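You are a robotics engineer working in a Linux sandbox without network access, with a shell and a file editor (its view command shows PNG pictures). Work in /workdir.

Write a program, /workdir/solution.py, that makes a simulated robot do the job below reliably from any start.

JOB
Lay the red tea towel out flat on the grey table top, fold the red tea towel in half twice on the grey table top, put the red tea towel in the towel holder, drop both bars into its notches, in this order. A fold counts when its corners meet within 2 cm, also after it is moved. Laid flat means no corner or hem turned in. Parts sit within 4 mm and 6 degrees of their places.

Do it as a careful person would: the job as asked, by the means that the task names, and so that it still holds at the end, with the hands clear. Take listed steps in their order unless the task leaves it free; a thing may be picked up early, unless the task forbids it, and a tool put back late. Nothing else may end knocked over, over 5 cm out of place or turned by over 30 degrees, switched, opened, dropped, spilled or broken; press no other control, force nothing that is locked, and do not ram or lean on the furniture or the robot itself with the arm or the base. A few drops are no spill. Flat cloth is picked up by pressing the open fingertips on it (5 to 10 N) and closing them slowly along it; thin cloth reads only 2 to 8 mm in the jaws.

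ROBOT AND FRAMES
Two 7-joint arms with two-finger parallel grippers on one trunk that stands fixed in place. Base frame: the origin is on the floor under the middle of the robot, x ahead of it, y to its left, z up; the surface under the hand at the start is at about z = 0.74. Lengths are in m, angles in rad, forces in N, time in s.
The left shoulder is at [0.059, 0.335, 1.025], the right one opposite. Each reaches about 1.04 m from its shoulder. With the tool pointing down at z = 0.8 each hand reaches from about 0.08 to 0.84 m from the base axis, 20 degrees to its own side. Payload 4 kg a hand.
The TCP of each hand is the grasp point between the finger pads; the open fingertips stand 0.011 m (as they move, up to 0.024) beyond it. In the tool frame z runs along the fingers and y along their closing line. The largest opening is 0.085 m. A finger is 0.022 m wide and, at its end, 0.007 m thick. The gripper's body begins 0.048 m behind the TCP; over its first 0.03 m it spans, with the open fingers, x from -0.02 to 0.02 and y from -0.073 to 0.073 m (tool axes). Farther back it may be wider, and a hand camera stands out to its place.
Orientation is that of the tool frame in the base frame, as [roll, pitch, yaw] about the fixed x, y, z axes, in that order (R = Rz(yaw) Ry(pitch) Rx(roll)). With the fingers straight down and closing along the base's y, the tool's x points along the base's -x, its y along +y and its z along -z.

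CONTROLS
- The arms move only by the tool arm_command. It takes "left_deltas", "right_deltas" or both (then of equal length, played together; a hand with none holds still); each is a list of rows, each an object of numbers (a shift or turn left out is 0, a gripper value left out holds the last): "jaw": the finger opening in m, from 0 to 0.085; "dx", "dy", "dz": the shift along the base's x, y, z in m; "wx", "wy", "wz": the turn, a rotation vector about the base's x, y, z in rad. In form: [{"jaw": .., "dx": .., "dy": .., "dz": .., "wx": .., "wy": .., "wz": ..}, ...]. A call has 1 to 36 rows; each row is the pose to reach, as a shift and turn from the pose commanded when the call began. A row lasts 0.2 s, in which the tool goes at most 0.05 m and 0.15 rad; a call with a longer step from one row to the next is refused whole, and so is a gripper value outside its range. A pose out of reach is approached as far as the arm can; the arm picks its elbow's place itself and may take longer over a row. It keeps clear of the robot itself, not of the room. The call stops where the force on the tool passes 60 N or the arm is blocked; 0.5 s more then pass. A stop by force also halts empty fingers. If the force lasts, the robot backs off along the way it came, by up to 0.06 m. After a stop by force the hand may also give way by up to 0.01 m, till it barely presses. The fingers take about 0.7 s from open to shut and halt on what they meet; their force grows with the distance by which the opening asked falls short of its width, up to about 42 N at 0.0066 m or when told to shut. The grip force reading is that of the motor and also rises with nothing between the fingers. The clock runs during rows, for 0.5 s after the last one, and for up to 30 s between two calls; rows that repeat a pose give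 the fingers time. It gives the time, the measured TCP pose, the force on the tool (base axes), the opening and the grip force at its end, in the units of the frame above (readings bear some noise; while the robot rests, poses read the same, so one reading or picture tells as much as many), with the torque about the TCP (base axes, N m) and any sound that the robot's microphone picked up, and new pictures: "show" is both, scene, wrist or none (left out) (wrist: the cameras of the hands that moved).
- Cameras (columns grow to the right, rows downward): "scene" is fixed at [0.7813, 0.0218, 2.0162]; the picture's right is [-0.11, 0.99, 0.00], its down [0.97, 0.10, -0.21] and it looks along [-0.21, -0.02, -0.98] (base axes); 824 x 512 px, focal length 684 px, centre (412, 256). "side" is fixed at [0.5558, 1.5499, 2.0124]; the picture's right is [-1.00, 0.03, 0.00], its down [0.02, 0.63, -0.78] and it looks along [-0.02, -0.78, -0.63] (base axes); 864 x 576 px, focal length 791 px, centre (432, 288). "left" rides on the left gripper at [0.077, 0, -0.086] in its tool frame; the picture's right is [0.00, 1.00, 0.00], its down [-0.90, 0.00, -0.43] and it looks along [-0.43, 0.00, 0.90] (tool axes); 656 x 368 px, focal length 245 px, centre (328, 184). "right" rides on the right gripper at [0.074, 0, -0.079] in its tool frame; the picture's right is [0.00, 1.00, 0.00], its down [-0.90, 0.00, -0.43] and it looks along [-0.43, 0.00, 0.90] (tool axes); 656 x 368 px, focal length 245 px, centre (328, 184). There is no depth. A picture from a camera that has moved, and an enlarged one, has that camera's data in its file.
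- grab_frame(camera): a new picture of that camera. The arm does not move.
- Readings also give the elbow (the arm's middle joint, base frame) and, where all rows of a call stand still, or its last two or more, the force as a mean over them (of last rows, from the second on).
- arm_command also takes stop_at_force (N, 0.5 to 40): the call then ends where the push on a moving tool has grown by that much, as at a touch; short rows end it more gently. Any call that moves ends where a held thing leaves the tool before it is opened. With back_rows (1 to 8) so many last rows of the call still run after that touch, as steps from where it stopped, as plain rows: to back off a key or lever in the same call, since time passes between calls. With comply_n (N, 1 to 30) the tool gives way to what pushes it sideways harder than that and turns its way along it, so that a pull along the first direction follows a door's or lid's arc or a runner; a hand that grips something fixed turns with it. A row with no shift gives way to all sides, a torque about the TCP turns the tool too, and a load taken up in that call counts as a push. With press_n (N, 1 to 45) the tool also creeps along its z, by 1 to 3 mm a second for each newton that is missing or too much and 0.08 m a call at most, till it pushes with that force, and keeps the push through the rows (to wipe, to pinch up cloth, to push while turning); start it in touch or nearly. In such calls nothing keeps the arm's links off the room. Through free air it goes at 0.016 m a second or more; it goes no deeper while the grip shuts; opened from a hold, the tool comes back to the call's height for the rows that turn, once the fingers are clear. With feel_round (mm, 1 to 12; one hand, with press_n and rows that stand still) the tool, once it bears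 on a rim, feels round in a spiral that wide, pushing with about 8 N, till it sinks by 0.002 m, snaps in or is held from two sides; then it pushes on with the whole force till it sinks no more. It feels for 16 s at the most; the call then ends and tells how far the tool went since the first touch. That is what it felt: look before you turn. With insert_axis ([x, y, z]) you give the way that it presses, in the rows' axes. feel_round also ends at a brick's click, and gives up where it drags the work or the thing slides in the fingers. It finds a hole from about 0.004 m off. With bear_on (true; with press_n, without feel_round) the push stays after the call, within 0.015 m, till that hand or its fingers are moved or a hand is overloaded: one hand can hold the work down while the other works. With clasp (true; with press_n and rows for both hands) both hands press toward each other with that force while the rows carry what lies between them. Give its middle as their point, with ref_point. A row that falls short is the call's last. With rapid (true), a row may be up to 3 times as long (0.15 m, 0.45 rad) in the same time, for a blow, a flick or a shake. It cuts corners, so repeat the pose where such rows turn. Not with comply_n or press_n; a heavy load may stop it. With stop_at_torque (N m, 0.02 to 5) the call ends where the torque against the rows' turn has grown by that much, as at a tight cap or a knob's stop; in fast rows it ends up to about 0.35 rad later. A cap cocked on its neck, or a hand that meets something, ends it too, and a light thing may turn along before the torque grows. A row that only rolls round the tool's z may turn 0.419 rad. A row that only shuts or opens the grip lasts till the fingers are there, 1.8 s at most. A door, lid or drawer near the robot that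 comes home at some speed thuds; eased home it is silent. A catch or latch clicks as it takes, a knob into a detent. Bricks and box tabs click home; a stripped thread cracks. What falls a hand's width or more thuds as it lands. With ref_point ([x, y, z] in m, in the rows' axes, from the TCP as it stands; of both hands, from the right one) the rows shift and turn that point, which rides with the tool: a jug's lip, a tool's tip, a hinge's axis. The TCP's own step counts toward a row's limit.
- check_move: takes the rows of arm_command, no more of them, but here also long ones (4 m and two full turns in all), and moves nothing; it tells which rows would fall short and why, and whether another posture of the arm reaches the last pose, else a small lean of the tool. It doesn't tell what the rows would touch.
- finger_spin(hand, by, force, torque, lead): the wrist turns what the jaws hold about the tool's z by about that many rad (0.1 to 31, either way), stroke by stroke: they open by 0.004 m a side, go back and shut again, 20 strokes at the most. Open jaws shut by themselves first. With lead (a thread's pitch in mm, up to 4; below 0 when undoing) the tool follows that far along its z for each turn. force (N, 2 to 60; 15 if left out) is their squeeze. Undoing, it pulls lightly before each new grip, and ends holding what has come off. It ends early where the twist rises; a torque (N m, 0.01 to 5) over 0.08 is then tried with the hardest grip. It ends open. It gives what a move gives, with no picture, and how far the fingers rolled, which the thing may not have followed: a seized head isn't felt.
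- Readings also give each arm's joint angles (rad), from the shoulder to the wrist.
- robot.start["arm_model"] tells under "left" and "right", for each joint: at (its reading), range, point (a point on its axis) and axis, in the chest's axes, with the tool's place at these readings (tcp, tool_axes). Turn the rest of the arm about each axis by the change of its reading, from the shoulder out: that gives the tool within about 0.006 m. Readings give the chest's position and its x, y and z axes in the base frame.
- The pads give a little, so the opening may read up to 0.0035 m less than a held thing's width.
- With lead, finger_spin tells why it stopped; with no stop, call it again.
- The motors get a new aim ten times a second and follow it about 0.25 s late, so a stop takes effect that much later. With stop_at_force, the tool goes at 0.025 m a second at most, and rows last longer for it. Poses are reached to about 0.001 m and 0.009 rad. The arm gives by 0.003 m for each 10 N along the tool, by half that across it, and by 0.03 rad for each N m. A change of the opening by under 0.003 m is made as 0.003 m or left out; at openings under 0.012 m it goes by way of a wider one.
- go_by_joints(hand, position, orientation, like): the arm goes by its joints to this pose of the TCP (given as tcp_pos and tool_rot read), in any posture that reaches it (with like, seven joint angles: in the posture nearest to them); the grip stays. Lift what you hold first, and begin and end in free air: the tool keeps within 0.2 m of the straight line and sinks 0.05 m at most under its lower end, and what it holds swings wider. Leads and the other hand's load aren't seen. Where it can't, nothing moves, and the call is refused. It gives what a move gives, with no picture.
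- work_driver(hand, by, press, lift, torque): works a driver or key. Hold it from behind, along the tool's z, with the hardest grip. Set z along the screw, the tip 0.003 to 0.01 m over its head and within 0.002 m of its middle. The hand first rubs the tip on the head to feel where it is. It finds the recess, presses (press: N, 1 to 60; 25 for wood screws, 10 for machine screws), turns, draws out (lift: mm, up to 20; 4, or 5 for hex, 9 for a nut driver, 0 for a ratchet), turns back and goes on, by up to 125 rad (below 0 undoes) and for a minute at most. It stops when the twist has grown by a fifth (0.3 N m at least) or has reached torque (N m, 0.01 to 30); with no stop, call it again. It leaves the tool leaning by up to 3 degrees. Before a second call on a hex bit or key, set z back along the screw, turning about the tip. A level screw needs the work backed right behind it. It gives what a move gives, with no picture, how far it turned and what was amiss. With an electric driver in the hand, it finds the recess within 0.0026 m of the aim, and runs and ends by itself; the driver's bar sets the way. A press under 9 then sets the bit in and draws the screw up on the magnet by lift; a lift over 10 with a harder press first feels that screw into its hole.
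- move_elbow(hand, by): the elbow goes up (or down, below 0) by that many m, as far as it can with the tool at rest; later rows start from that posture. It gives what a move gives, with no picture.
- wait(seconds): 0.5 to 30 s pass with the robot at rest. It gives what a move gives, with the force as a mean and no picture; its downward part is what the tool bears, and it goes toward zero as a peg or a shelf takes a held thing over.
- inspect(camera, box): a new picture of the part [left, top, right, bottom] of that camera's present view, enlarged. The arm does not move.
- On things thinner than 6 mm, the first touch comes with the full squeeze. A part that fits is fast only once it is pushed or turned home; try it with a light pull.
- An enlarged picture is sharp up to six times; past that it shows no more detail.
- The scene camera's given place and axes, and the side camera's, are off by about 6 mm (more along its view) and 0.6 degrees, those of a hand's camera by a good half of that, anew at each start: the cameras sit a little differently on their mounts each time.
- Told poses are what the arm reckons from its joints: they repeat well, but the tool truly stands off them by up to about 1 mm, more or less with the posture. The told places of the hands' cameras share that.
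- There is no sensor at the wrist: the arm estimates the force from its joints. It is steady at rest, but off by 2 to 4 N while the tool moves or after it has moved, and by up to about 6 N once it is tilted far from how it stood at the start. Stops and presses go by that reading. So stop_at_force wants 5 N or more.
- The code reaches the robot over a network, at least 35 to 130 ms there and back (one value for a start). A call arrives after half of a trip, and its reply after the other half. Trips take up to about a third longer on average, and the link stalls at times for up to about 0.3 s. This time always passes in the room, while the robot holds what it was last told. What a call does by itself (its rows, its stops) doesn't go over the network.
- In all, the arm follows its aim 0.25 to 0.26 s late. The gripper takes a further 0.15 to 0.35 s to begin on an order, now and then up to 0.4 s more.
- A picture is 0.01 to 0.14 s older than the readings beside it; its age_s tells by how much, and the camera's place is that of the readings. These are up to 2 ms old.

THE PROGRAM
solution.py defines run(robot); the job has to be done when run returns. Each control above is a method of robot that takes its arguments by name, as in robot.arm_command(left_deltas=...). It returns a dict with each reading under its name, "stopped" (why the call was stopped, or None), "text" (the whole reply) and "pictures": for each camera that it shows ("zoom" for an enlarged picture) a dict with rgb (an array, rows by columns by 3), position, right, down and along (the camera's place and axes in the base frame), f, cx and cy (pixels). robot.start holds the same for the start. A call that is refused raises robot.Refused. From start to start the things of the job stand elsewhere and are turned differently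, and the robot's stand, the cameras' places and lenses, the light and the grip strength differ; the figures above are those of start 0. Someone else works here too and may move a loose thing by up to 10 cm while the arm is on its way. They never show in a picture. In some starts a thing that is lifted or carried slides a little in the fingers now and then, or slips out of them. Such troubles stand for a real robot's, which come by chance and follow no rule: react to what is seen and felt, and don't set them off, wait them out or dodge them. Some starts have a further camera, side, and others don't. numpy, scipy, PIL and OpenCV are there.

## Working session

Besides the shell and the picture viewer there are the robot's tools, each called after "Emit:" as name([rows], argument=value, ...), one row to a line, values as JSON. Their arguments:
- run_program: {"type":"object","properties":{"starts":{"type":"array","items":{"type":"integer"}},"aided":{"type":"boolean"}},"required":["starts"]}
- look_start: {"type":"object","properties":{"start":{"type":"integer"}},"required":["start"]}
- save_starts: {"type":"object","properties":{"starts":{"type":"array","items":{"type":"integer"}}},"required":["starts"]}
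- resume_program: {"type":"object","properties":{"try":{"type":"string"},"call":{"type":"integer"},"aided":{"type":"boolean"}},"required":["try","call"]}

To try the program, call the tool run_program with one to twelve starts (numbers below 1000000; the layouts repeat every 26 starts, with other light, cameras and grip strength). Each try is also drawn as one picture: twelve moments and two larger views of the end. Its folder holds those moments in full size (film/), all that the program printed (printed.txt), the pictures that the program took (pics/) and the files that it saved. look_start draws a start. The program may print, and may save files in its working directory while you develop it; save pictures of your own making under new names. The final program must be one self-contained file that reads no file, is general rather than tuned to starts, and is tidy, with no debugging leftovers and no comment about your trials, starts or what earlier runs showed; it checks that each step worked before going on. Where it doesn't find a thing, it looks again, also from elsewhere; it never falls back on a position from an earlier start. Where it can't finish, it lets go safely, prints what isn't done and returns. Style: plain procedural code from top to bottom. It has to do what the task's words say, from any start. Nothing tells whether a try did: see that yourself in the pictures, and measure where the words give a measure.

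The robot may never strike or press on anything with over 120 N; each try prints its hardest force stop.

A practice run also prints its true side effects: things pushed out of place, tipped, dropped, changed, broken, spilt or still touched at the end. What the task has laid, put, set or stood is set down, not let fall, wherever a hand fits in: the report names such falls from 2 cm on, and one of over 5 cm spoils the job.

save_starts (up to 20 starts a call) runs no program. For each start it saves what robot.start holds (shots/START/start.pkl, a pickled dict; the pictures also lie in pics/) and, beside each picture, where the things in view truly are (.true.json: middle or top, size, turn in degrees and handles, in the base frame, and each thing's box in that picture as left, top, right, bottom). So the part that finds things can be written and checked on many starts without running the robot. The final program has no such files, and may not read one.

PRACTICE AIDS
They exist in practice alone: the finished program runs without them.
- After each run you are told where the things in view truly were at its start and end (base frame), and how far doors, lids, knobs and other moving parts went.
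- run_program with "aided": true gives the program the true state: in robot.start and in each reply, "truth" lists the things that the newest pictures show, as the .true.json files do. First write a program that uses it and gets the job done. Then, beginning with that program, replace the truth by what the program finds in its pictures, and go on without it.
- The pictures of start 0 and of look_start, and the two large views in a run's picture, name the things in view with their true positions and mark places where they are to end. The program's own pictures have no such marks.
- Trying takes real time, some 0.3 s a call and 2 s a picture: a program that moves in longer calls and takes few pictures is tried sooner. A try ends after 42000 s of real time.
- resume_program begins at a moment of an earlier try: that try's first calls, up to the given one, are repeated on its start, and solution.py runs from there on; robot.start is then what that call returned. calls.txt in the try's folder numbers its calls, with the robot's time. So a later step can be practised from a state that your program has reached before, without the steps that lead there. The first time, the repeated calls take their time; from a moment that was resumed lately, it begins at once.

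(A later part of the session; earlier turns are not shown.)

```bash
cd /workdir; cat cloth.py
```

```text
# ---------------------------------------------------------------- handling cloth

def finger_short(jaw):
    """How far the open fingertips stay behind the place of the shut ones."""
    return 0.013 * (jaw / 0.085) ** 2.3


def level_lean(hand, xy, yaw):
    """A lean about the closing line that reaches xy, so that both fingertips meet the table together."""
    return reach_lean(hand, at(xy, 0.0), way=along(yaw), most=0.5)


def side_yaw(hand):
    """The yaw at which the hand's camera stands toward the other hand."""
    return math.pi - SIDE[hand] * math.pi / 2


def zone_view(pics, height=0.002):
    table = S["table"]
    return cloth_view(pics, np.array([table["near"] - 0.03, table["middle"] - 0.42]), np.array([table["far"], table["left"] + 0.03]), height)


def survey_pictures(x=None):
    """Looks at the free part of the table with both hands' cameras."""
    table = S["table"]
    x = table["front"] + 0.13 if x is None else x
    return list(look({h: {**over(h, np.array([x, table["middle"] + SIDE[h] * 0.16]), side_yaw(h), 0.47), "jaw": 0.085} for h in HANDS}).values())


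def survey():
    pics = survey_pictures()
    view = zone_view(pics)
    show("survey", view, find_tips(view) if view else (), pics=pics); st("survey")
    if view is None:
        raise Retry("the towel is not seen")
    return {**view, "pics": pics}


def close_look(aims):
    """Looks closely at a tip with each hand, (tip, yaw) for each, and gives the tips as seen from there."""
    pics = look({h: {**over(h, t["point"] + 0.02 * t["inward"], yaw, 0.225, 0.24), "jaw": 0.07} for h, (t, yaw) in aims.items()})
    found = {}
    for hand, (tip, _) in aims.items():
        view = cloth_view([pics[hand]], tip["point"] - 0.14, tip["point"] + 0.14)
        tips = find_tips(view) if view else []
        show("close" + hand[0], view, tips, pics=[pics[hand]])
        tips = [t for t in tips if norm(t["point"] - tip["point"]) < 0.035 and t["inward"] @ tip["inward"] > 0.5]
        if tips:
            found[hand] = min(tips, key=lambda t: norm(t["point"] - tip["point"]))
        elif view is not None and np.min(np.linalg.norm(view["outline"][view["free"]] - tip["point"], axis=1), initial=1.0) < 0.012:
            found[hand] = tip
        else:
            raise Retry("the towel is not where it was")
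    return found


def find_mount(pics, xy):
    """The shift and turn of a hand's camera at which its pictures of the spread towel round xy agree best."""
    x, y = np.meshgrid(*(np.arange(c - 0.18, c + 0.18, 0.003) for c in xy), indexing="ij")
    grid = np.stack([x, y, np.full_like(x, TOP + 0.002)], -1)
    doubt, fix = np.array([0.004, 0.004, 0.012, 0.006, 0.006, 0.006]), np.zeros(6)

    def misfit(fix, blur, shown=None):
        rgb, seen = map(np.array, zip(*(sample(remounted(pic, fix * doubt), grid) for pic in pics)))
        shown = ndimage.binary_erosion(seen, np.ones((1, 4 * blur + 1, 4 * blur + 1))) if shown is None else shown
        red = ndimage.gaussian_filter(np.log((rgb[..., 0] + 6) / (rgb[..., 1] + 6)), (0, blur, blur))
        return (red - (red * shown).sum(0) / np.maximum(shown.sum(0), 1))[shown], shown

    for blur in (4, 4, 4, 3, 3, 2, 2, 1, 1, 1, 1):
        error, shown = misfit(fix, blur)
        slopes = np.array([(misfit(fix + 0.1 * step, blur, shown)[0] - error) / 0.1 for step in np.eye(6)])
        weighted = slopes / (error.var() + error ** 2) / (60 * blur ** 2)
        fix = fix - np.linalg.solve(weighted @ slopes.T + np.eye(6), weighted @ error + fix)
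    log("mount", (fix * doubt).round(4).tolist(), float(error.std()))
    return fix * doubt if np.abs(fix).max() < 4 else np.zeros(6)


def calibrate(view):
    """Finds how the hands' cameras sit on their mounts, from pictures of the spread towel at several yaws and heights."""
    spots = {h: view["middle"] + [0.0, SIDE[h] * 0.16] for h in HANDS}
    shots = [look({h: over(h, spots[h], side_yaw(h) + SIDE[h] * by, height, 0.2) for h in HANDS})
             for by, height in ((0.0, 0.26), (math.pi / 2, 0.3), (math.pi, 0.26), (math.pi, 0.44), (math.pi / 2, 0.44))]
    pickle.dump((shots, view["pics"], spots), open("calib.pkl", "wb"))
    S["mount"] = {h: find_mount([shot[h] for shot in shots] + [pic], spots[h]) for h, pic in zip(HANDS, view["pics"])}
    S["calibrated"] = True


def edge_from(view, origin, way, band=0.03):
    """How far the outline lies from origin along way."""
    line = view["outline"] - origin
    far = line @ way
    far = far[(np.abs(line @ across(way)) < band) & (far > 0)]
    return float(np.median(far)) if len(far) else 0.0


def outline_box(view, way):
    """The rectangle that fits the outline, its length about along way, and how far the outline falls short of it or spills over it."""
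    angle = math.radians(cv2.minAreaRect(view["outline"].astype(np.float32))[2])
    way, middle = along(heading(way) + wrap(angle - heading(way), math.pi / 2)), view["middle"]
    for _ in range(3):
        ahead, behind = (edge_from(view, middle, s * way, 0.06) for s in (1, -1))
        length, middle = ahead + behind, middle + way * (ahead - behind) / 2
        cuts = [middle + s * way * 0.33 * length for s in (1, -1)]
        sides = np.array([[edge_from(view, cut, s * across(way), 0.12 * length) for s in (1, -1)] for cut in cuts])
        cuts = [cut + across(way) * (left - right) / 2 for cut, (left, right) in zip(cuts, sides)]
        middle, way, breadth = np.mean(cuts, 0), unit(cuts[0] - cuts[1]), sides.sum() / 2
    own = (view["outline"] - middle) @ np.array([way, across(way)]).T
    out = np.max(np.abs(own) - [length / 2, breadth / 2], axis=1)
    blunt = [np.min(np.linalg.norm(own - [u * length / 2, v * breadth / 2], axis=1)) for u in (-1, 1) for v in (-1, 1)]
    box = {"view": view, "middle": middle, "way": way, "length": length, "breadth": breadth, "short": max(-out.min(), 0.7 * max(blunt)), "spill": out.max(),
           "blunt": max(blunt)}
    log("box", middle, round(math.degrees(heading(way)), 1), *(round(float(box[k]), 4) for k in ("length", "breadth", "short", "spill")), np.array(blunt), np.ptp(own, axis=0), "free", float(view["free"].mean()))
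    return box


def measure(view, height):
    """Looks at both ends of the spread towel from close above; gives the rectangle that fits it."""
    box = outline_box(view, [0.0, 1.0])
    by = heading(box["way"]) - math.pi / 2
    pics = look({h: over(h, box["middle"] + SIDE[h] * box["way"] * 0.2, side_yaw(h) + by, 0.27, 0.2) for h in HANDS})
    pics = view["pics"] + list(pics.values())
    view = zone_view(pics, height)
    if view is None:
        raise Retry("the towel is not where it was")
    show("measure", view, pics=pics); log("gaps", gaps())
    return outline_box(view, box["way"])


def pinch(jobs):
    """Presses open fingers down, the outer one just off the cloth's edge, and shuts them while the inner one stays.
    A job is (edge, inward, depth, yaw)."""
    goals, paths = {}, {}
    for hand, (edge, inward, depth, yaw) in jobs.items():
        gap = depth + 0.012
        closing = across(along(yaw)) * np.sign(across(along(yaw)) @ inward)
        xy = edge + inward * depth - closing * gap / 2
        lean = level_lean(hand, xy, yaw)
        lean = reach_lean(hand, at(xy, 0.0)) if lean is None else lean
        if lean is None:
            raise Retry("the towel is out of reach")
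        low = 0.007 - finger_short(gap) + 0.011 * math.sin(norm(lean))
        goals[hand] = [{"tip": at(xy, 0.06), "yaw": yaw, "lean": lean, "jaw": gap}, {"tip": at(xy, 0.018)}, {"tip": at(xy, low)}]
        paths[hand] = [{"jaw": gap * k, "shift": np.r_[closing * gap * (1 - k) / 2, 0.0]} for k in [1.0] * 5 + list(np.linspace(1, 0, 8)[1:]) + [0.0]]
    move(goals, speed=0.18)
    play({h: [{**S[h], "jaw": row["jaw"], "tip": S[h]["tip"] + row["shift"]} for row in path] for h, path in paths.items()}, press_n=7)
    st("shut")
    return all(width(hand) > FIRM for hand in jobs)


def check_hold(*hands):
    for hand in hands:
        if not holds(hand):
            raise Retry("the %s hand is empty" % hand)


def let_go(hands=HANDS, jaw=0.04):
    """Opens the hands where they are and lifts them clear."""
    move({h: [{"jaw": jaw}, {}, {}, {}, {"tip": at(S[h]["tip"], max(0.1, S[h]["tip"][2] - TOP))}] for h in hands})


def put_down():
    """Draws whatever cloth still hangs from the hands well onto the table, and lets go."""
    hands = [h for h in HANDS if holds(h) and S[h]["tip"][2] > TOP + 0.05]
    if len(hands) == 1:
        hand, table = hands[0], S["table"]
        move({OTHER[hand]: [{"jaw": 0.04}, {"tip": S[OTHER[hand]]["tip"] + [0.0, -SIDE[hand] * 0.1, 0.08]}, park(OTHER[hand], table["middle"])]})
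        move({hand: [{"tip": at([table["front"] + x, table["middle"]], z), "lean": (0.0, 0.0)} for x, z in ((0.1, 0.55), (0.2, 0.2), (0.3, 0.04))]})
    elif hands:
        shift = at([S["table"]["front"] + 0.25, S["table"]["middle"]], 0.04) - (S["left"]["tip"] + S["right"]["tip"]) / 2
        move({h: [{"tip": S[h]["tip"] + shift * [0.5, 1.0, 0.0]}, {"tip": S[h]["tip"] + shift}] for h in HANDS})
    let_go()


def recover():
    """Puts down what is held; arms that have got into an awkward posture first go back to the one they began in."""
    for _ in range(2):
        try:
            put_down()
            if all(abs(joints_of(hand)[2]) < 1.3 for hand in HANDS):
                return
        except Retry as why:
            log("   recover:", str(why)[:70])
        go_home()


def pull_taut(most):
    """Draws the hands apart along y until the cloth pulls; gives the span."""
    span = abs(S["left"]["tip"][1] - S["right"]["tip"][1])
    if most > span:
        move({h: {"tip": S[h]["tip"] + [0.0, SIDE[h] * (most - span) / 2, 0.0]} for h in HANDS}, speed=0.025, stop_at_force=5)
    check_hold(*HANDS)
    return norm(tip_of("left") - tip_of("right"))


def pair(x, height, span, y=None, **more):
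    """Goals for two hands that hold a line along y."""
    y = S["table"]["middle"] if y is None else y
    return {h: {"tip": at([x, y + SIDE[h] * span / 2], height), **more} for h in HANDS}


def together(*pairs):
    return {h: [p[h] for p in pairs] for h in HANDS}


def tip_yaw(hand, tip):
    """The yaw that pinches a tip so that the cloth will face the other hand at yaw pi, and how far reach turns it aside."""
    middle = heading(at(tip["point"], 0.0) - SHOULDER[hand]) + math.pi
    for by in sorted(np.arange(-3.1, 3.11, 0.1), key=abs):
        yaw = middle + wrap(heading(tip["inward"]) - SIDE[hand] * math.pi / 2 + by - middle)
        if abs(yaw - middle) < math.pi - 0.25 and level_lean(hand, tip["point"], yaw) is not None:
            return yaw, abs(by)
    return middle, math.pi


def take_tip(hand, tip):
    """Pinches a tip of the towel along its middle line."""
    for depth in (0.04, 0.046, 0.052):
        tip = close_look({hand: (tip, tip_yaw(hand, tip)[0])})[hand]
        if pinch({hand: (tip["point"], tip["inward"], depth, tip_yaw(hand, tip)[0])}):
            return
        log("weak tip")
        let_go([hand])
    raise Retry("a tip of the towel cannot be pinched")


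def park(hand, y):
    """The goal where a hand waits while the other one works round y."""
    y = SIDE[hand] * max(SIDE[hand] * y + 0.33, 0.1)
    return {"tip": at([S["table"]["front"] + 0.02, y], 0.25), "lean": (0.0, 0.0), "yaw": math.pi}


def draw_in(span, length, end, low=0.01, y=None):
    """Lets the held cloth hang beyond the table's near edge and draws it in over that edge, until the hands are at x = end."""
    near = S["table"]["near"]
    legs = [pair(x, z, span, y) for x, z in ((near - 0.04, length + 0.04), (near - 0.04, max(0.08, length - 0.13)), (near + 0.04, 0.065),
                                               (near + 0.13, max(low, 0.028)), (end - 0.01, max(low, 0.016)), (end, low))]
    for leg in legs:
        for hand in HANDS:
            leg[hand]["lean"] = (0.0, 0.0)
    move(together(*legs[:2]), speed=0.2); st("over")
    check_hold(*HANDS)
    move(together(*legs[2:]), speed=0.17)
    check_hold(*HANDS); st("laid")


def take_lowest(holder):
    """Hangs the towel from one hand, draws it in over the table's edge and takes its free end with the other hand."""
    near, middle = S["table"]["near"], S["table"]["middle"]
    taker, side = OTHER[holder], SIDE[holder]
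    y = np.clip(0.0, middle - 0.15, middle + 0.15)
    move({holder: [{"tip": at(S[holder]["tip"], 0.2), "lean": (0.0, 0.0)}, {"tip": at([near + 0.12, y], 0.6), "yaw": side_yaw(holder)}],
          taker: park(taker, y)})
    check_hold(holder); st("hang")
    move({holder: [{"tip": at([max(near - 0.07, 0.19), y], height)} for height in (0.6, 0.4)]}, speed=0.2); st("over")
    spot = np.array([near + 0.12, y + side * 0.03])
    reply = move({holder: [{"tip": at([near + 0.1, y + side * 0.03], 0.3)}, {"tip": at([near + 0.43, y + side * 0.15], 0.3)}, {}],
                  taker: [{}, {"yaw": side_yaw(holder), "jaw": 0.06}, over(taker, spot, side_yaw(holder), 0.307)]}, speed=0.2, show="wrist")
    check_hold(holder); st("strip")
    view = zone_view([reply["pictures"][taker]])
    tips = find_tips(view) if view else []
    show("strip", view, tips, pics=[reply["pictures"][taker]])
    if not tips:
        raise Retry("no free end")
    take_tip(taker, max(tips, key=lambda t: norm(t["point"] - S[holder]["tip"][:2]) + 0.04 * t["clean"]))


def stretch(lifter, height, slack, most):
    """Raises both hands with the cloth between them and pulls it taut; gives the span."""
    hang = pair(S["table"]["near"] + 0.08, height, slack, lean=(0.0, 0.0), yaw=math.pi)
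    move({lifter: [{"tip": at(S[lifter]["tip"], 0.08)}, hang[lifter]], OTHER[lifter]: [{}, hang[OTHER[lifter]]]})
    return pull_taut(most) - 0.007


def lay_diagonal(lifter):
    """Lays the towel down doubled along the line between the hands. Gives the hand at which the upper layer's long hem ends."""
    table = S["table"]
    span = stretch(lifter, 0.33, 0.4, 0.6)
    log("diagonal span", span); st("taut")
    end = max(table["near"] + 0.33, 0.62)
    draw_in(span, 0.29, end, 0.045, table["middle"] + 0.015)
    if span < 0.5:
        return None
    pics = [grab(hand) for hand in HANDS]
    view = zone_view(pics)
    spots = [np.array([end - x, table["middle"] + 0.015 + y]) for x in (0.06, 0.1) for y in (-0.1, -0.05, 0.0, 0.05, 0.1)]
    twist = sum(weave_match(view, spot, [0.0, 1.0]) for spot in spots) if view else 0j
    show("twist", view, marks=spots, pics=pics); log("twist", twist)
    return "left" if twist.imag < 0 else "right"


def hand_over(hand):
    """Sets one hand's end of the towel down and lifts that hand."""
    move({hand: {"tip": at(S[hand]["tip"][:2] - [0.0, SIDE[hand] * 0.025], 0.014)}}, speed=0.1)
    let_go([hand])


def take_peak(hand):
    """Takes the corner of the upper layer that lies on this hand's side; False if no flat corner is there."""
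    held = S[OTHER[hand]]["tip"][:2]
    spot = held + [-0.26, SIDE[hand] * 0.39]
    yaw = side_yaw(OTHER[hand])
    pic = look({hand: {**over(hand, spot, yaw, 0.357), "jaw": 0.07}})[hand]
    view = zone_view([pic])
    tips = find_tips(view) if view else []
    show("peak", view, tips, pics=[pic])
    tips = [t for t in tips if norm(t["point"] - spot) < 0.1 and t["angle"] < 2.0 and t["weave"] > 0.3]
    if tips:
        take_tip(hand, max(tips, key=lambda t: norm(t["point"] - held)))
    return bool(tips)


def open_out(view, tips):
    """Finds a diagonal by letting the towel hang, goes on from there to a long hem, and lays the towel down from that."""
    def merit(choice):
        hand, tip = choice
        return (0.5 * tip["clean"] + tip["plain"] - tip["bulk"] + 4 * norm(tip["point"] - view["middle"]) + 1.5 * tip["point"][0]
                - 0.7 * tip_yaw(hand, tip)[1] - norm(tip["point"] - SHOULDER[hand][:2]))

    holder, tip = max(((h, t) for h in HANDS for t in tips), key=merit)
    move({OTHER[holder]: park(OTHER[holder], tip["point"][1])})
    take_tip(holder, tip)
    for _ in range(3):
        take_lowest(holder)
        keeper = lay_diagonal(OTHER[holder])
        holder = keeper or OTHER[holder]
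        hand_over(OTHER[holder])
        if keeper and take_peak(OTHER[holder]):
            span = stretch(OTHER[holder], 0.39, 0.38, LONG)
            log("hem span", span); st("taut")
            draw_in(span, SHORT, S["table"]["front"] + SHORT - 0.015, 0.014)
            break
    let_go()


def long_hems(view, tips):
    """The pairs of corners, the left one first, that a straight long hem joins."""
    pairs = []
    for a, b in zip(tips, tips[1:] + tips[:1]):
        a, b = sorted((a, b), key=lambda t: -t["point"][1])
        way = unit(a["point"] - b["point"])
        hem = np.linspace(a["point"], b["point"], 12)
        straight = all(np.min(np.linalg.norm(view["outline"] - p, axis=1)) < 0.045 for p in hem)
        square = all(1.2 < t["angle"] < 2.05 and t["weave"] > 0.3 for t in (a, b))
        if straight and square and way[1] > 0.75 and LONG - 0.06 < norm(a["point"] - b["point"]) < LONG + 0.025:
            pairs.append((a, b))
    return pairs


def lay_from_hem(ends, deeper):
    """Takes a long hem by its corners, lets the towel hang from it, and draws it in over the table's edge."""
    way = unit(ends[0]["point"] - ends[1]["point"])
    inward = across(way) * np.sign(across(way) @ ends[0]["inward"])
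    yaws = {h: side_yaw(h) + heading(way) - math.pi / 2 for h in HANDS}
    tips = close_look({h: (t, yaws[h]) for h, t in zip(HANDS, ends)})
    if not pinch({h: (t["point"] - SIDE[h] * 0.014 * way, inward, 0.033 + deeper, yaws[h]) for h, t in tips.items()}):
        let_go()
        return False
    span = norm(S["left"]["tip"] - S["right"]["tip"])
    hang = pair(S["table"]["near"] + 0.08, SHORT + 0.04, span - 0.004)
    for hand in HANDS:
        hang[hand].update(yaw=side_yaw(hand), lean=(0.0, 0.0))
    move(together({h: {"tip": at(S[h]["tip"], 0.06)} for h in HANDS}, hang))
    check_hold(*HANDS)
    draw_in(span - 0.002, SHORT, S["table"]["front"] + SHORT - 0.02, 0.008)
    if inward[0] > 0:
        move({h: [{"jaw": 0.04, "tip": S[h]["tip"] + [0.018, 0.0, 0.0]}, {}, {}, {}, {"tip": S[h]["tip"] + [0.055, 0.0, 0.0]}] for h in HANDS}, speed=0.08)
    let_go()
    return True


def is_flat(box):
    return box["length"] > LONG - 0.016 and box["breadth"] > SHORT + 0.003 and max(box["short"], box["spill"], box["blunt"]) < 0.0105


def lay_flat():
    """Works on the towel until it lies flat with its long hems along y; gives the rectangle that fits it."""
    lays = misses = 0
    for _ in range(P["tries"]):
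        try:
            view = survey()
            spread = view["area"] / (LONG * SHORT)
            log("spread", spread)
            if spread > 0.8 and not S["calibrated"]:
                calibrate(view)
                continue
            if spread > 0.92 and lays >= 2 and is_flat(box := measure(view, 0.002)):
                return box
            tips = find_tips(view)
            hems = long_hems(view, tips)
            log("hems", [(a["point"].round(3).tolist(), b["point"].round(3).tolist()) for a, b in hems])
            if hems and misses < 3 and lays < (5 if spread > 0.8 else 1):
                laid = lay_from_hem(min(hems, key=lambda e: e[0]["point"][0] + e[1]["point"][0]), 0.004 * misses)
                lays, misses = (lays + 1, 0) if laid else (lays, misses + 1)
            else:
                lays = misses = 0
                open_out(view, tips)
        except Retry as why:
            log("again:", why)
            lays = 0
            recover()
    raise Trouble("the towel does not lie flat")
```

```bash
cd /workdir; cat main.py; cat find.py; cat dev.py; cat exp.py
```

```text
# ---------------------------------------------------------------- the job

def find_holder():
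    """Finds the holder roughly in the first pictures, or else in new ones with the hands moved aside."""
    pics = [S["now"]["pictures"][name] for name in ("scene", "right", "left")]
    for y in (0.45, 0.15, None):
        for pic in pics:
            if (pose := rough_holder(pic, *EVERYWHERE)) is not None:
                return pose
        if y is not None:
            pics = list(look({h: {"tip": at([0.4, SIDE[h] * y], 0.4), "yaw": math.pi} for h in HANDS}).values()) + [grab("scene")]
    raise Trouble("the holder is not found")


def table_edges(pics):
    x, y = S["holder"][:2]
    return np.array([table_edge(pics, (0.12, y + 0.26), (x - 0.1, y + 0.7), 0, 1),
                     table_edge(pics, (x - 0.2, y + 0.55), (x + 0.25, y + 1.0), 1, -1)], float)


def set_zone(near, left, right):
    S["wall"] = left - TABLE[1]
    S["table"] = {"near": near, "front": max(near + 0.035, 0.37), "far": near + TABLE[0], "left": left, "right": right,
                  "middle": max((left + right) / 2, right + LONG / 2 + 0.025)}


def find_zone(scene):
    """Finds the table's near and left edges and the room that holder and bars leave; an edge counts once two looks agree on it."""
    x, y = S["holder"][:2]
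    seen = [table_edges([scene])]
    near, left = np.where(np.isnan(seen[0]), (x - 0.3, y + 0.8), seen[0])
    set_zone(near, left, y + HOLDER[1] / 2)
    edges = np.full(2, np.nan)
    for step in (0.1, 0.03, 0.17, 0.0):
        seen.append(table_edges(survey_pictures(S["table"]["front"] + step)))
        edges = np.where(np.isnan(edges) & (np.abs(seen[-1] - seen[:-1]) < 0.035).any(0), seen[-1], edges)
        log("edges", seen[0], seen[-1])
        if not np.isnan(edges).any():
            break
    else:
        raise Trouble("the table's edges are not found")
    xy = S["holder"][:2] - [0.12, 0.0]
    pic = look({"right": over("right", xy, math.pi, 0.47)})["right"]
    pose = rough_holder(pic, xy - 0.4, xy + 0.4)
    S["holder"] = S["holder"] if pose is None else pose
    ends = [bar[1] + abs(math.sin(bar[2])) * BAR / 2 for bar in rough_bars(pic, xy - 0.4, xy + 0.4)]
    set_zone(*edges, max([p[1] for p in box_corners(S["holder"], HOLDER, 0.0)] + ends))
    log("zone", {k: round(float(v), 3) for k, v in S["table"].items()}, S["holder"], np.array(ends))


def stow_towel():
    """Lays the towel flat, folds it twice and puts it in the holder; whenever a check fails, it begins again."""
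    for _ in range(P["attempts"]):
        carried = False
        try:
            flat = lay_flat(); log("FLAT")
            length, breadth = flat["length"] / 2, flat["breadth"] / 2
            first_fold(flat); log("FOLD1")
            strip = measure(survey(), 0.004)
            check_shape(strip, flat["length"] + 0.001, breadth, P["slack1"], "first fold")
            loose = swing_over(strip); st("rough")
            check_shape(loose, length, breadth, 0.025, "second fold")
            middle = square_up(loose); log("FOLD2")
            down = along(see_holder()[0][2] - math.pi / 2)
            stack = see_stack("right", middle, down); st("stack")
            check_shape(stack, length, breadth, P["slack2"], "second fold")
            carried = True
            into_holder(stack); log("IN")
            check_in_holder(length, breadth)
            return
        except Retry as why:
            log("AGAIN:", str(why)[:70])
            if carried:
                let_go(["right"])
                fetch_back()
            recover()
    raise Trouble("the towel does not lie folded in the holder")
# ---------------------------------------------------------------- finding the table, the holder and the bars

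def ramp(values, zero, one):
    return np.clip((values - zero) / (one - zero), 0.0, 1.0)


def looks_like(rgb, shown):
    """How much each place looks like the table, the holder's pale wood and a bar's dark wood, from 0 to 1."""
    red, yellow, light = tints(rgb, shown)
    return {"table": ramp(np.hypot(red, yellow), 0.13, 0.07) * ramp(np.abs(light), 0.7, 0.45),
            "holder": ramp(yellow, 0.08, 0.42) * ramp(red, 0.8, 0.6),
            "bar": ramp(red, 0.1, 0.3) * ramp(red, 0.95, 0.75) * ramp(light, -0.05, -0.3) * ramp(yellow - 0.5 * red, 0.25, 0.15)}


def table_edge(pics, low, high, axis, sign):
    """Where between low and high the grey top begins (sign 1) or ends (sign -1) along x (axis 0) or y (axis 1); None if not seen."""
    cell, steps, seen = 0.002, 0.0, 0.0
    for pic in pics:
        rgb, shown = from_above(pic, low, high, 0.0, cell)
        if shown.sum() > 500:
            rgb = cv2.blur(rgb, (7, 1) if axis == 0 else (1, 7))
            grey, plain = looks_like(rgb, shown)["table"] > 0.3, tints(rgb, shown)[0] < 0.4
            tone, grey, plain, shown = (np.moveaxis(a, axis, 0)[::-sign] for a in (np.log(rgb + 6.0), grey, plain, shown))
            shown = ndimage.binary_erosion(shown[:-4] & shown[4:], np.ones((1, 9)))
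            change = np.minimum(np.linalg.norm(tone[4:] - tone[:-4], axis=2), 0.15)
            steps, seen = steps + (change * (shown & grey[:-4] & plain[4:])).sum(1), seen + shown.sum(1)
    rows = np.arange(low[axis], high[axis], cell)[::-sign][2:-2]
    step = steps / np.maximum(seen, 100) * np.ones(len(rows))
    sharp = np.flatnonzero(step > max(0.05, 0.7 * step.max()))
    return float(np.mean(rows[sharp[sharp < sharp[0] + 5]])) if len(sharp) else None


def best_match(pic, kind, low, high, height, shape, ring, angles):
    """Candidates (score, x, y, angle), the best first, for a filled rectangle of that kind with a clear ring round it."""
    cell = 0.004
    rgb, shown = from_above(pic, low, high, height, cell)
    likeness = looks_like(cv2.GaussianBlur(rgb, (0, 0), 0.5), shown)[kind].astype(np.float32)
    field = np.where(shown, likeness - 0.5, 0.0).astype(np.float32)
    reach = np.arange(-(k := int(norm(shape) / 2 / cell) + 8), k + 1) * cell
    x, y = np.meshgrid(reach, reach, indexing="ij")
    scores = []
    for angle in angles:
        out = np.maximum(np.abs(x * math.cos(angle) + y * math.sin(angle)) - shape[0] / 2, np.abs(y * math.cos(angle) - x * math.sin(angle)) - shape[1] / 2)
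        inside, outside = (out < 0) & (out > -0.012), (out > 0.004) & (out < 0.004 + ring)
        scores.append(cv2.filter2D(field, -1, (inside / inside.sum() - outside / outside.sum()).astype(np.float32), borderType=cv2.BORDER_CONSTANT))
    score, turned = np.max(scores, 0), np.argmax(scores, 0)
    peaks = np.argwhere((score == ndimage.maximum_filter(score, 7)) & (score > 0.3))
    return sorted(((score[i, j], low[0] + i * cell, low[1] + j * cell, angles[turned[i, j]]) for i, j in peaks), reverse=True)


def placed(pose, points):
    """Points given in a thing's own axes, in the base frame."""
    return pose[:2] + np.outer(points[:, 0], along(pose[2])) + np.outer(points[:, 1], across(along(pose[2])))


def fit_edges(pic, kind, pose, model):
    """Refines a pose (x, y, angle, height of the foot) by edge points (u, v, top, bottom, outward u, outward v); None if they don't fit."""
    pose, model, eye = np.array(pose, float), np.array(model, float), np.array(pic["position"])
    rgb, shown = from_above(pic, pose[:2] - 0.3, pose[:2] + 0.3, 0.0, 0.004)
    for reach in (0.021, 0.006, 0.003):
        steps = np.arange(-reach - 0.003, reach + 0.0031, 0.00025)
        points, normals = placed(pose, model), placed(np.r_[0.0, 0.0, pose[2]], model[:, 4:])
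        z = TOP + np.where(np.sum((eye[:2] - points) * normals, 1) < 0, model[:, 2], model[:, 3])
        xy = points[:, None] + steps[:, None] * normals[:, None]
        colours, free = sample(pic, np.dstack([xy, np.broadcast_to(z[:, None] + pose[3], xy.shape[:2])]))
        like = looks_like(np.vstack([colours.reshape(-1, 3), rgb[shown]]), np.r_[np.zeros(free.size, bool), np.ones(shown.sum(), bool)])
        like = like[kind][:free.size].reshape(free.shape)
        slope = np.abs(ndimage.gaussian_filter1d(colours[..., 0] - colours[..., 2], 3, axis=1, order=1, mode="nearest"))
        edge = (slope / (np.median(slope.max(1)) + 1e-6))[:, 12:-12] * ramp(like[:, :-24] - like[:, 24:], 0.1, 0.4)
        edge *= free[:, :-24] & free[:, 24:]
        good = edge.max(1) > 0.35
        if min(np.sum(good & (model[:, 4:] @ side > 0.5)) for side in ((1, 0), (-1, 0), (0, 1), (0, -1))) < 3:
            return None
        rays = ((points + steps[12:-12][edge.argmax(1)][:, None] * normals - eye[:2]) / (eye[2] - z - pose[3])[:, None])[good]

        def misfit(p):
            return np.sum((eye[:2] + rays * (eye[2] - z[good] - p[3])[:, None] - placed(p, model[good])) * normals[good], 1)

        fit = optimize.least_squares(misfit, pose, loss="soft_l1" if reach > 0.01 else "cauchy", f_scale=0.0006)
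        pose = fit.x
    S["fit"] = (kind, int(good.sum()), len(good), round(float(np.median(np.abs(fit.fun))), 5))
    return pose if np.median(np.abs(fit.fun)) < 0.0012 and good.mean() > 0.35 else None


def rough_holder(pic, low, high):
    """The holder's pose (x, y, angle of its short sides, 0), or None."""
    found = best_match(pic, "holder", low, high, RIM, HOLDER, 0.016, np.radians(np.arange(-45, 46, 3)))
    return np.r_[found[0][1:], 0.0] if found else None


def exact_holder(pic, pose):
    clear = [v for v in np.linspace(-0.156, 0.156, 53) if abs(abs(v) - NOTCH_AT - 0.003) > 0.032]
    model = [(s * HOLDER[0] / 2, v, RIM, 0.0, s, 0) for s in (-1, 1) for v in clear]
    model += [(u, s * HOLDER[1] / 2, RIM, 0.0, 0, s) for s in (-1, 1) for u in np.linspace(-0.11, 0.11, 25)]
    return fit_edges(pic, "holder", pose, model)


def rough_bars(pic, low, high):
    """The poses (x, y, angle, height of the foot) of the bars that the picture shows, the plainest first."""
    found, bars = [], []
    for foot in (0.0, 0.02, NOTCH_FLOOR - 0.004, 0.055):
        matches = best_match(pic, "bar", low, high, foot + CAP / 2, (BAR, SHAFT), 0.008, np.radians(np.arange(-88, 91, 2)))
        found += [(*match, foot) for match in matches]
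    for score, *pose in sorted(found, reverse=True):
        if score > 0.42 and all(abs((pose[:2] - b[:2]) @ across(along(b[2]))) > 0.025 or abs(wrap(pose[2] - b[2], math.pi)) > 0.4 for b in bars):
            bars.append(np.array(pose))
    return bars[:2]


def exact_bar(pic, pose):
    model = [(u, s * SHAFT / 2, (CAP + SHAFT) / 2, (CAP - SHAFT) / 2, 0, s) for s in (-1, 1) for u in np.linspace(-0.105, 0.105, 12)]
    model += [(s * BAR / 2, v, CAP - 0.001, 0.001, s, 0) for s in (-1, 1) for v in np.linspace(-0.007, 0.007, 10)]
    return fit_edges(pic, "bar", pose, model)
import time, pickle, os, re
T0=time.time()
START=int(re.search(r'start(\d+)',os.getcwd()).group(1)) if 'start' in os.getcwd() else -1
def log(*a):
    with open('log.txt','a') as f: print(*[np.round(x,3).tolist() if isinstance(x,np.ndarray) else round(x,4) if isinstance(x,float) else x for x in a],file=f)
def begin(robot):
    S['robot']=robot; note(robot.start); S['arms']=robot.start['arm_model']
    for h in HANDS: read_hand(h)
    S['cams']=dict(robot.start.get('pictures') or {})
def cam(name):
    if name not in S['cams']:
        S['cams'][name]=note(S['robot'].grab_frame(camera=name))['pictures'][name]
    return S['cams'][name]
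def thing(name,key=None):
    return [t for t in S['truth'] if t['name']==name and (key is None or key in t)]
def tc(): return np.array(thing('red tea towel')[0]['own_corners'])
def st(tag):
    n=S['now']; t=thing('red tea towel') if 'truth' in S else None
    log(f"[{tag}] t={n['time_s']} real={time.time()-T0:.0f}", *(f"{h[0]}:{np.round(tip_of(h),3).tolist()} y{math.degrees(S[h]['yaw']):.0f} w={n[h+'_width']} F={n[h+'_contact_force']}" for h in HANDS))
    if t and tag[0]!='_': log('      ',t[0]['own_corners'],t[0]['lies_open'],t[0]['top_z'], {k:v for k,v in t[0].items() if k not in ('name','centre','corners','top_z','own_corners','lies_open','box')} or '')
NS=[0]
def keep(tag,rgb):
    NS[0]+=1; cv2.imwrite(f'v{NS[0]:02d}_{tag}.jpg',np.clip(rgb,0,255).astype(np.uint8)[...,::-1],[cv2.IMWRITE_JPEG_QUALITY,90])
def zoom(name,c,r,tag=None):
    if name=='side' and 'side' not in S['cams']: name='scene'
    pic=cam(name); u=project(pic,c); k=pic['f']*r/((np.array(c)-pic['position'])@pic['along']); h,w=pic['rgb'].shape[:2]
    b=[max(0,u[0]-k*w/h),max(0,u[1]-k),min(w,u[0]+k*w/h),min(h,u[1]+k)]
    try: p=note(S['robot'].inspect(camera=name,box=[int(x) for x in b]))['pictures']['zoom']
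    except Exception as e: log('zoom failed',e); return None
    if tag: keep(tag,p['rgb'])
    return p
def snap(name,tag=None):
    p=note(S['robot'].grab_frame(camera=name))['pictures'][name]
    if tag: keep(tag,p['rgb'])
    return p
def draw(view,tips=(),marks=()):
    im=np.ascontiguousarray(np.clip(view['rgb'],0,255).astype(np.uint8)); im[~view['known']]//=3
    P=lambda p:tuple(int(round(x)) for x in ((np.asarray(p)[:2]-view['low'])/view['cell'])[::-1])
    for p,f in zip(view['outline'][::2],view['free'][::2]): cv2.circle(im,P(p),0,(0,255,0) if f else (255,0,255))
    for t in tips:
        for e in t['edges']: cv2.line(im,P(t['point']),P(t['point']+0.03*e),(0,0,255),1)
        cv2.putText(im,f"{math.degrees(t['angle']):.0f} b{t['blunt']*1000:.0f} w{t['weave']:.1f} {t['runs'][0]*100:.0f}/{t['runs'][1]*100:.0f}",(min(P(t['point'])[0],im.shape[1]-140),P(t['point'])[1]),0,0.45,(0,255,255) if t['clean'] else (255,255,0),1)
    for m in marks: cv2.circle(im,P(m),4,(0,255,255),1)
    return im
def show(tag,view,tips=(),marks=(),pics=None):
    if view is None: log('no view',tag); return
    if 'truth' in S and thing('red tea towel'): marks=list(marks)+list(tc())
    keep(tag,draw(view,tips,marks))
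    if pics: pickle.dump((pics,S.get('truth')),open(f'v{NS[0]:02d}_{tag}.pkl','wb'))
def jaws(h,tag):
    if not P.get('jaws'): return
    p=note(S['robot'].inspect(camera=h,box=[228,150,428,262]))['pictures']['zoom']; keep(tag+h[0],p['rgb'])
P=dict(tries=12,attempts=2,bend=0.6,slack1=0.009,slack2=0.012,slack3=0.015,jaws=0)
def jw(h,tag): keep(tag,note(S['robot'].inspect(camera=h,box=[218,126,438,250]))['pictures']['zoom']['rgb'])
def set_table(tb):
    near=tb[0]-0.345; S['wall']=tb[1]-0.499
    S['table']=dict(right=tb[1]-0.134,near=near,far=tb[0]+0.345,left=tb[1]+0.499,middle=tb[1]+0.183,front=max(near+0.035,0.37))
def gaps():
    if 'truth' not in S or not thing('red tea towel'): return ''
    c=tc(); return np.round([norm(c[i]-c[j]) for i,j in ((0,1),(3,2),(0,3),(1,2),(0,2),(1,3))],3)
def truth_of(name):
    return [(t['centre'],t['yaw'],t.get('tilt')) for t in thing(name,'centre')] if 'truth' in S else ''
def dump(tag,pic):
    pickle.dump((pic,S.get('truth')),open(f'v{NS[0]:02d}_{tag}.pkl','wb'))
def restore(robot,folder,jaws=None):
    import ast
    S['robot']=robot; note(robot.start); S['cams']={}; S['arms']=robot.start.get('arm_model') or pickle.load(open('/workdir/shots/13/start.pkl','rb'))['arm_model']
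    for h in HANDS:
        read_hand(h); S[h]['jaw']=0.0 if width(h)<0.012 else None
    lines=open(f'/workdir/runs/{folder}/log.txt').read().split('\n')
    z=[l for l in lines if l.startswith('zone')][0]
    S['table']=ast.literal_eval(z[5:z.index('}')+1]); S['holder']=np.array(ast.literal_eval(z[z.index('}')+2:z.index(']')+1]))
    S['wall']=S['table']['left']-TABLE[1]
    m=[np.array(ast.literal_eval(l[6:l.index(']')+1])) for l in lines if l.startswith('mount')]
    if m: S['mount']=dict(zip(HANDS,m)); S['calibrated']=True
    with open('log.txt','a') as f:
        print(z,file=f)
        for l in lines:
            if l.startswith('mount'): print(l,file=f)
TR=[]
def trace(rows,options):
    n=S['now']; TR.append((rows,{k:v for k,v in options.items()},{k:v for k,v in n.items() if k.endswith(('angles','elbow','tcp_pos','tool_rot')) or k=='time_s'}))
    pickle.dump(TR,open('joints.pkl','wb'))
def watch(hand,course):
    low,high=np.transpose(S['arms'][hand]['range']); room=np.minimum(course-low,high-course).min(0); w=wall_gap(hand,course)
    if room.min()<0.05 or w<0.03: log('   watch',hand,'joint',int(room.argmin())+1,float(room.min()),'wall',float(w))
def on_plane(pic, pixels, z):
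    px = np.asarray(pixels, float)
    ray = pic["along"] + ((px[..., :1] - pic["cx"]) * pic["right"] + (px[..., 1:] - pic["cy"]) * pic["down"]) / pic["f"]
    return pic["position"] + ray * (z - pic["position"][2]) / ray[..., 2:]
def saved_view(folder):
    import glob
    pics,_=pickle.load(open(sorted(glob.glob(f'/workdir/runs/{folder}/v*_measure.pkl'))[-1],'rb')); return zone_view(pics,0.004)
def jz(h,tag): keep(tag,note(S['robot'].inspect(camera=h,box=[258,150,398,229]))['pictures']['zoom']['rgb'])
def tryit(f,*a,**k):
    try: return f(*a,**k)
    except Retry as e: log('RETRY',str(e)[:70])
def next_variant():
    q=open('/workdir/queue.txt').read().strip().split('\n'); open('/workdir/queue.txt','w').write('\n'.join(q[1:])+'\n')
    log('VARIANT',q[0]); P.update(eval('dict('+q[0]+')'))
```

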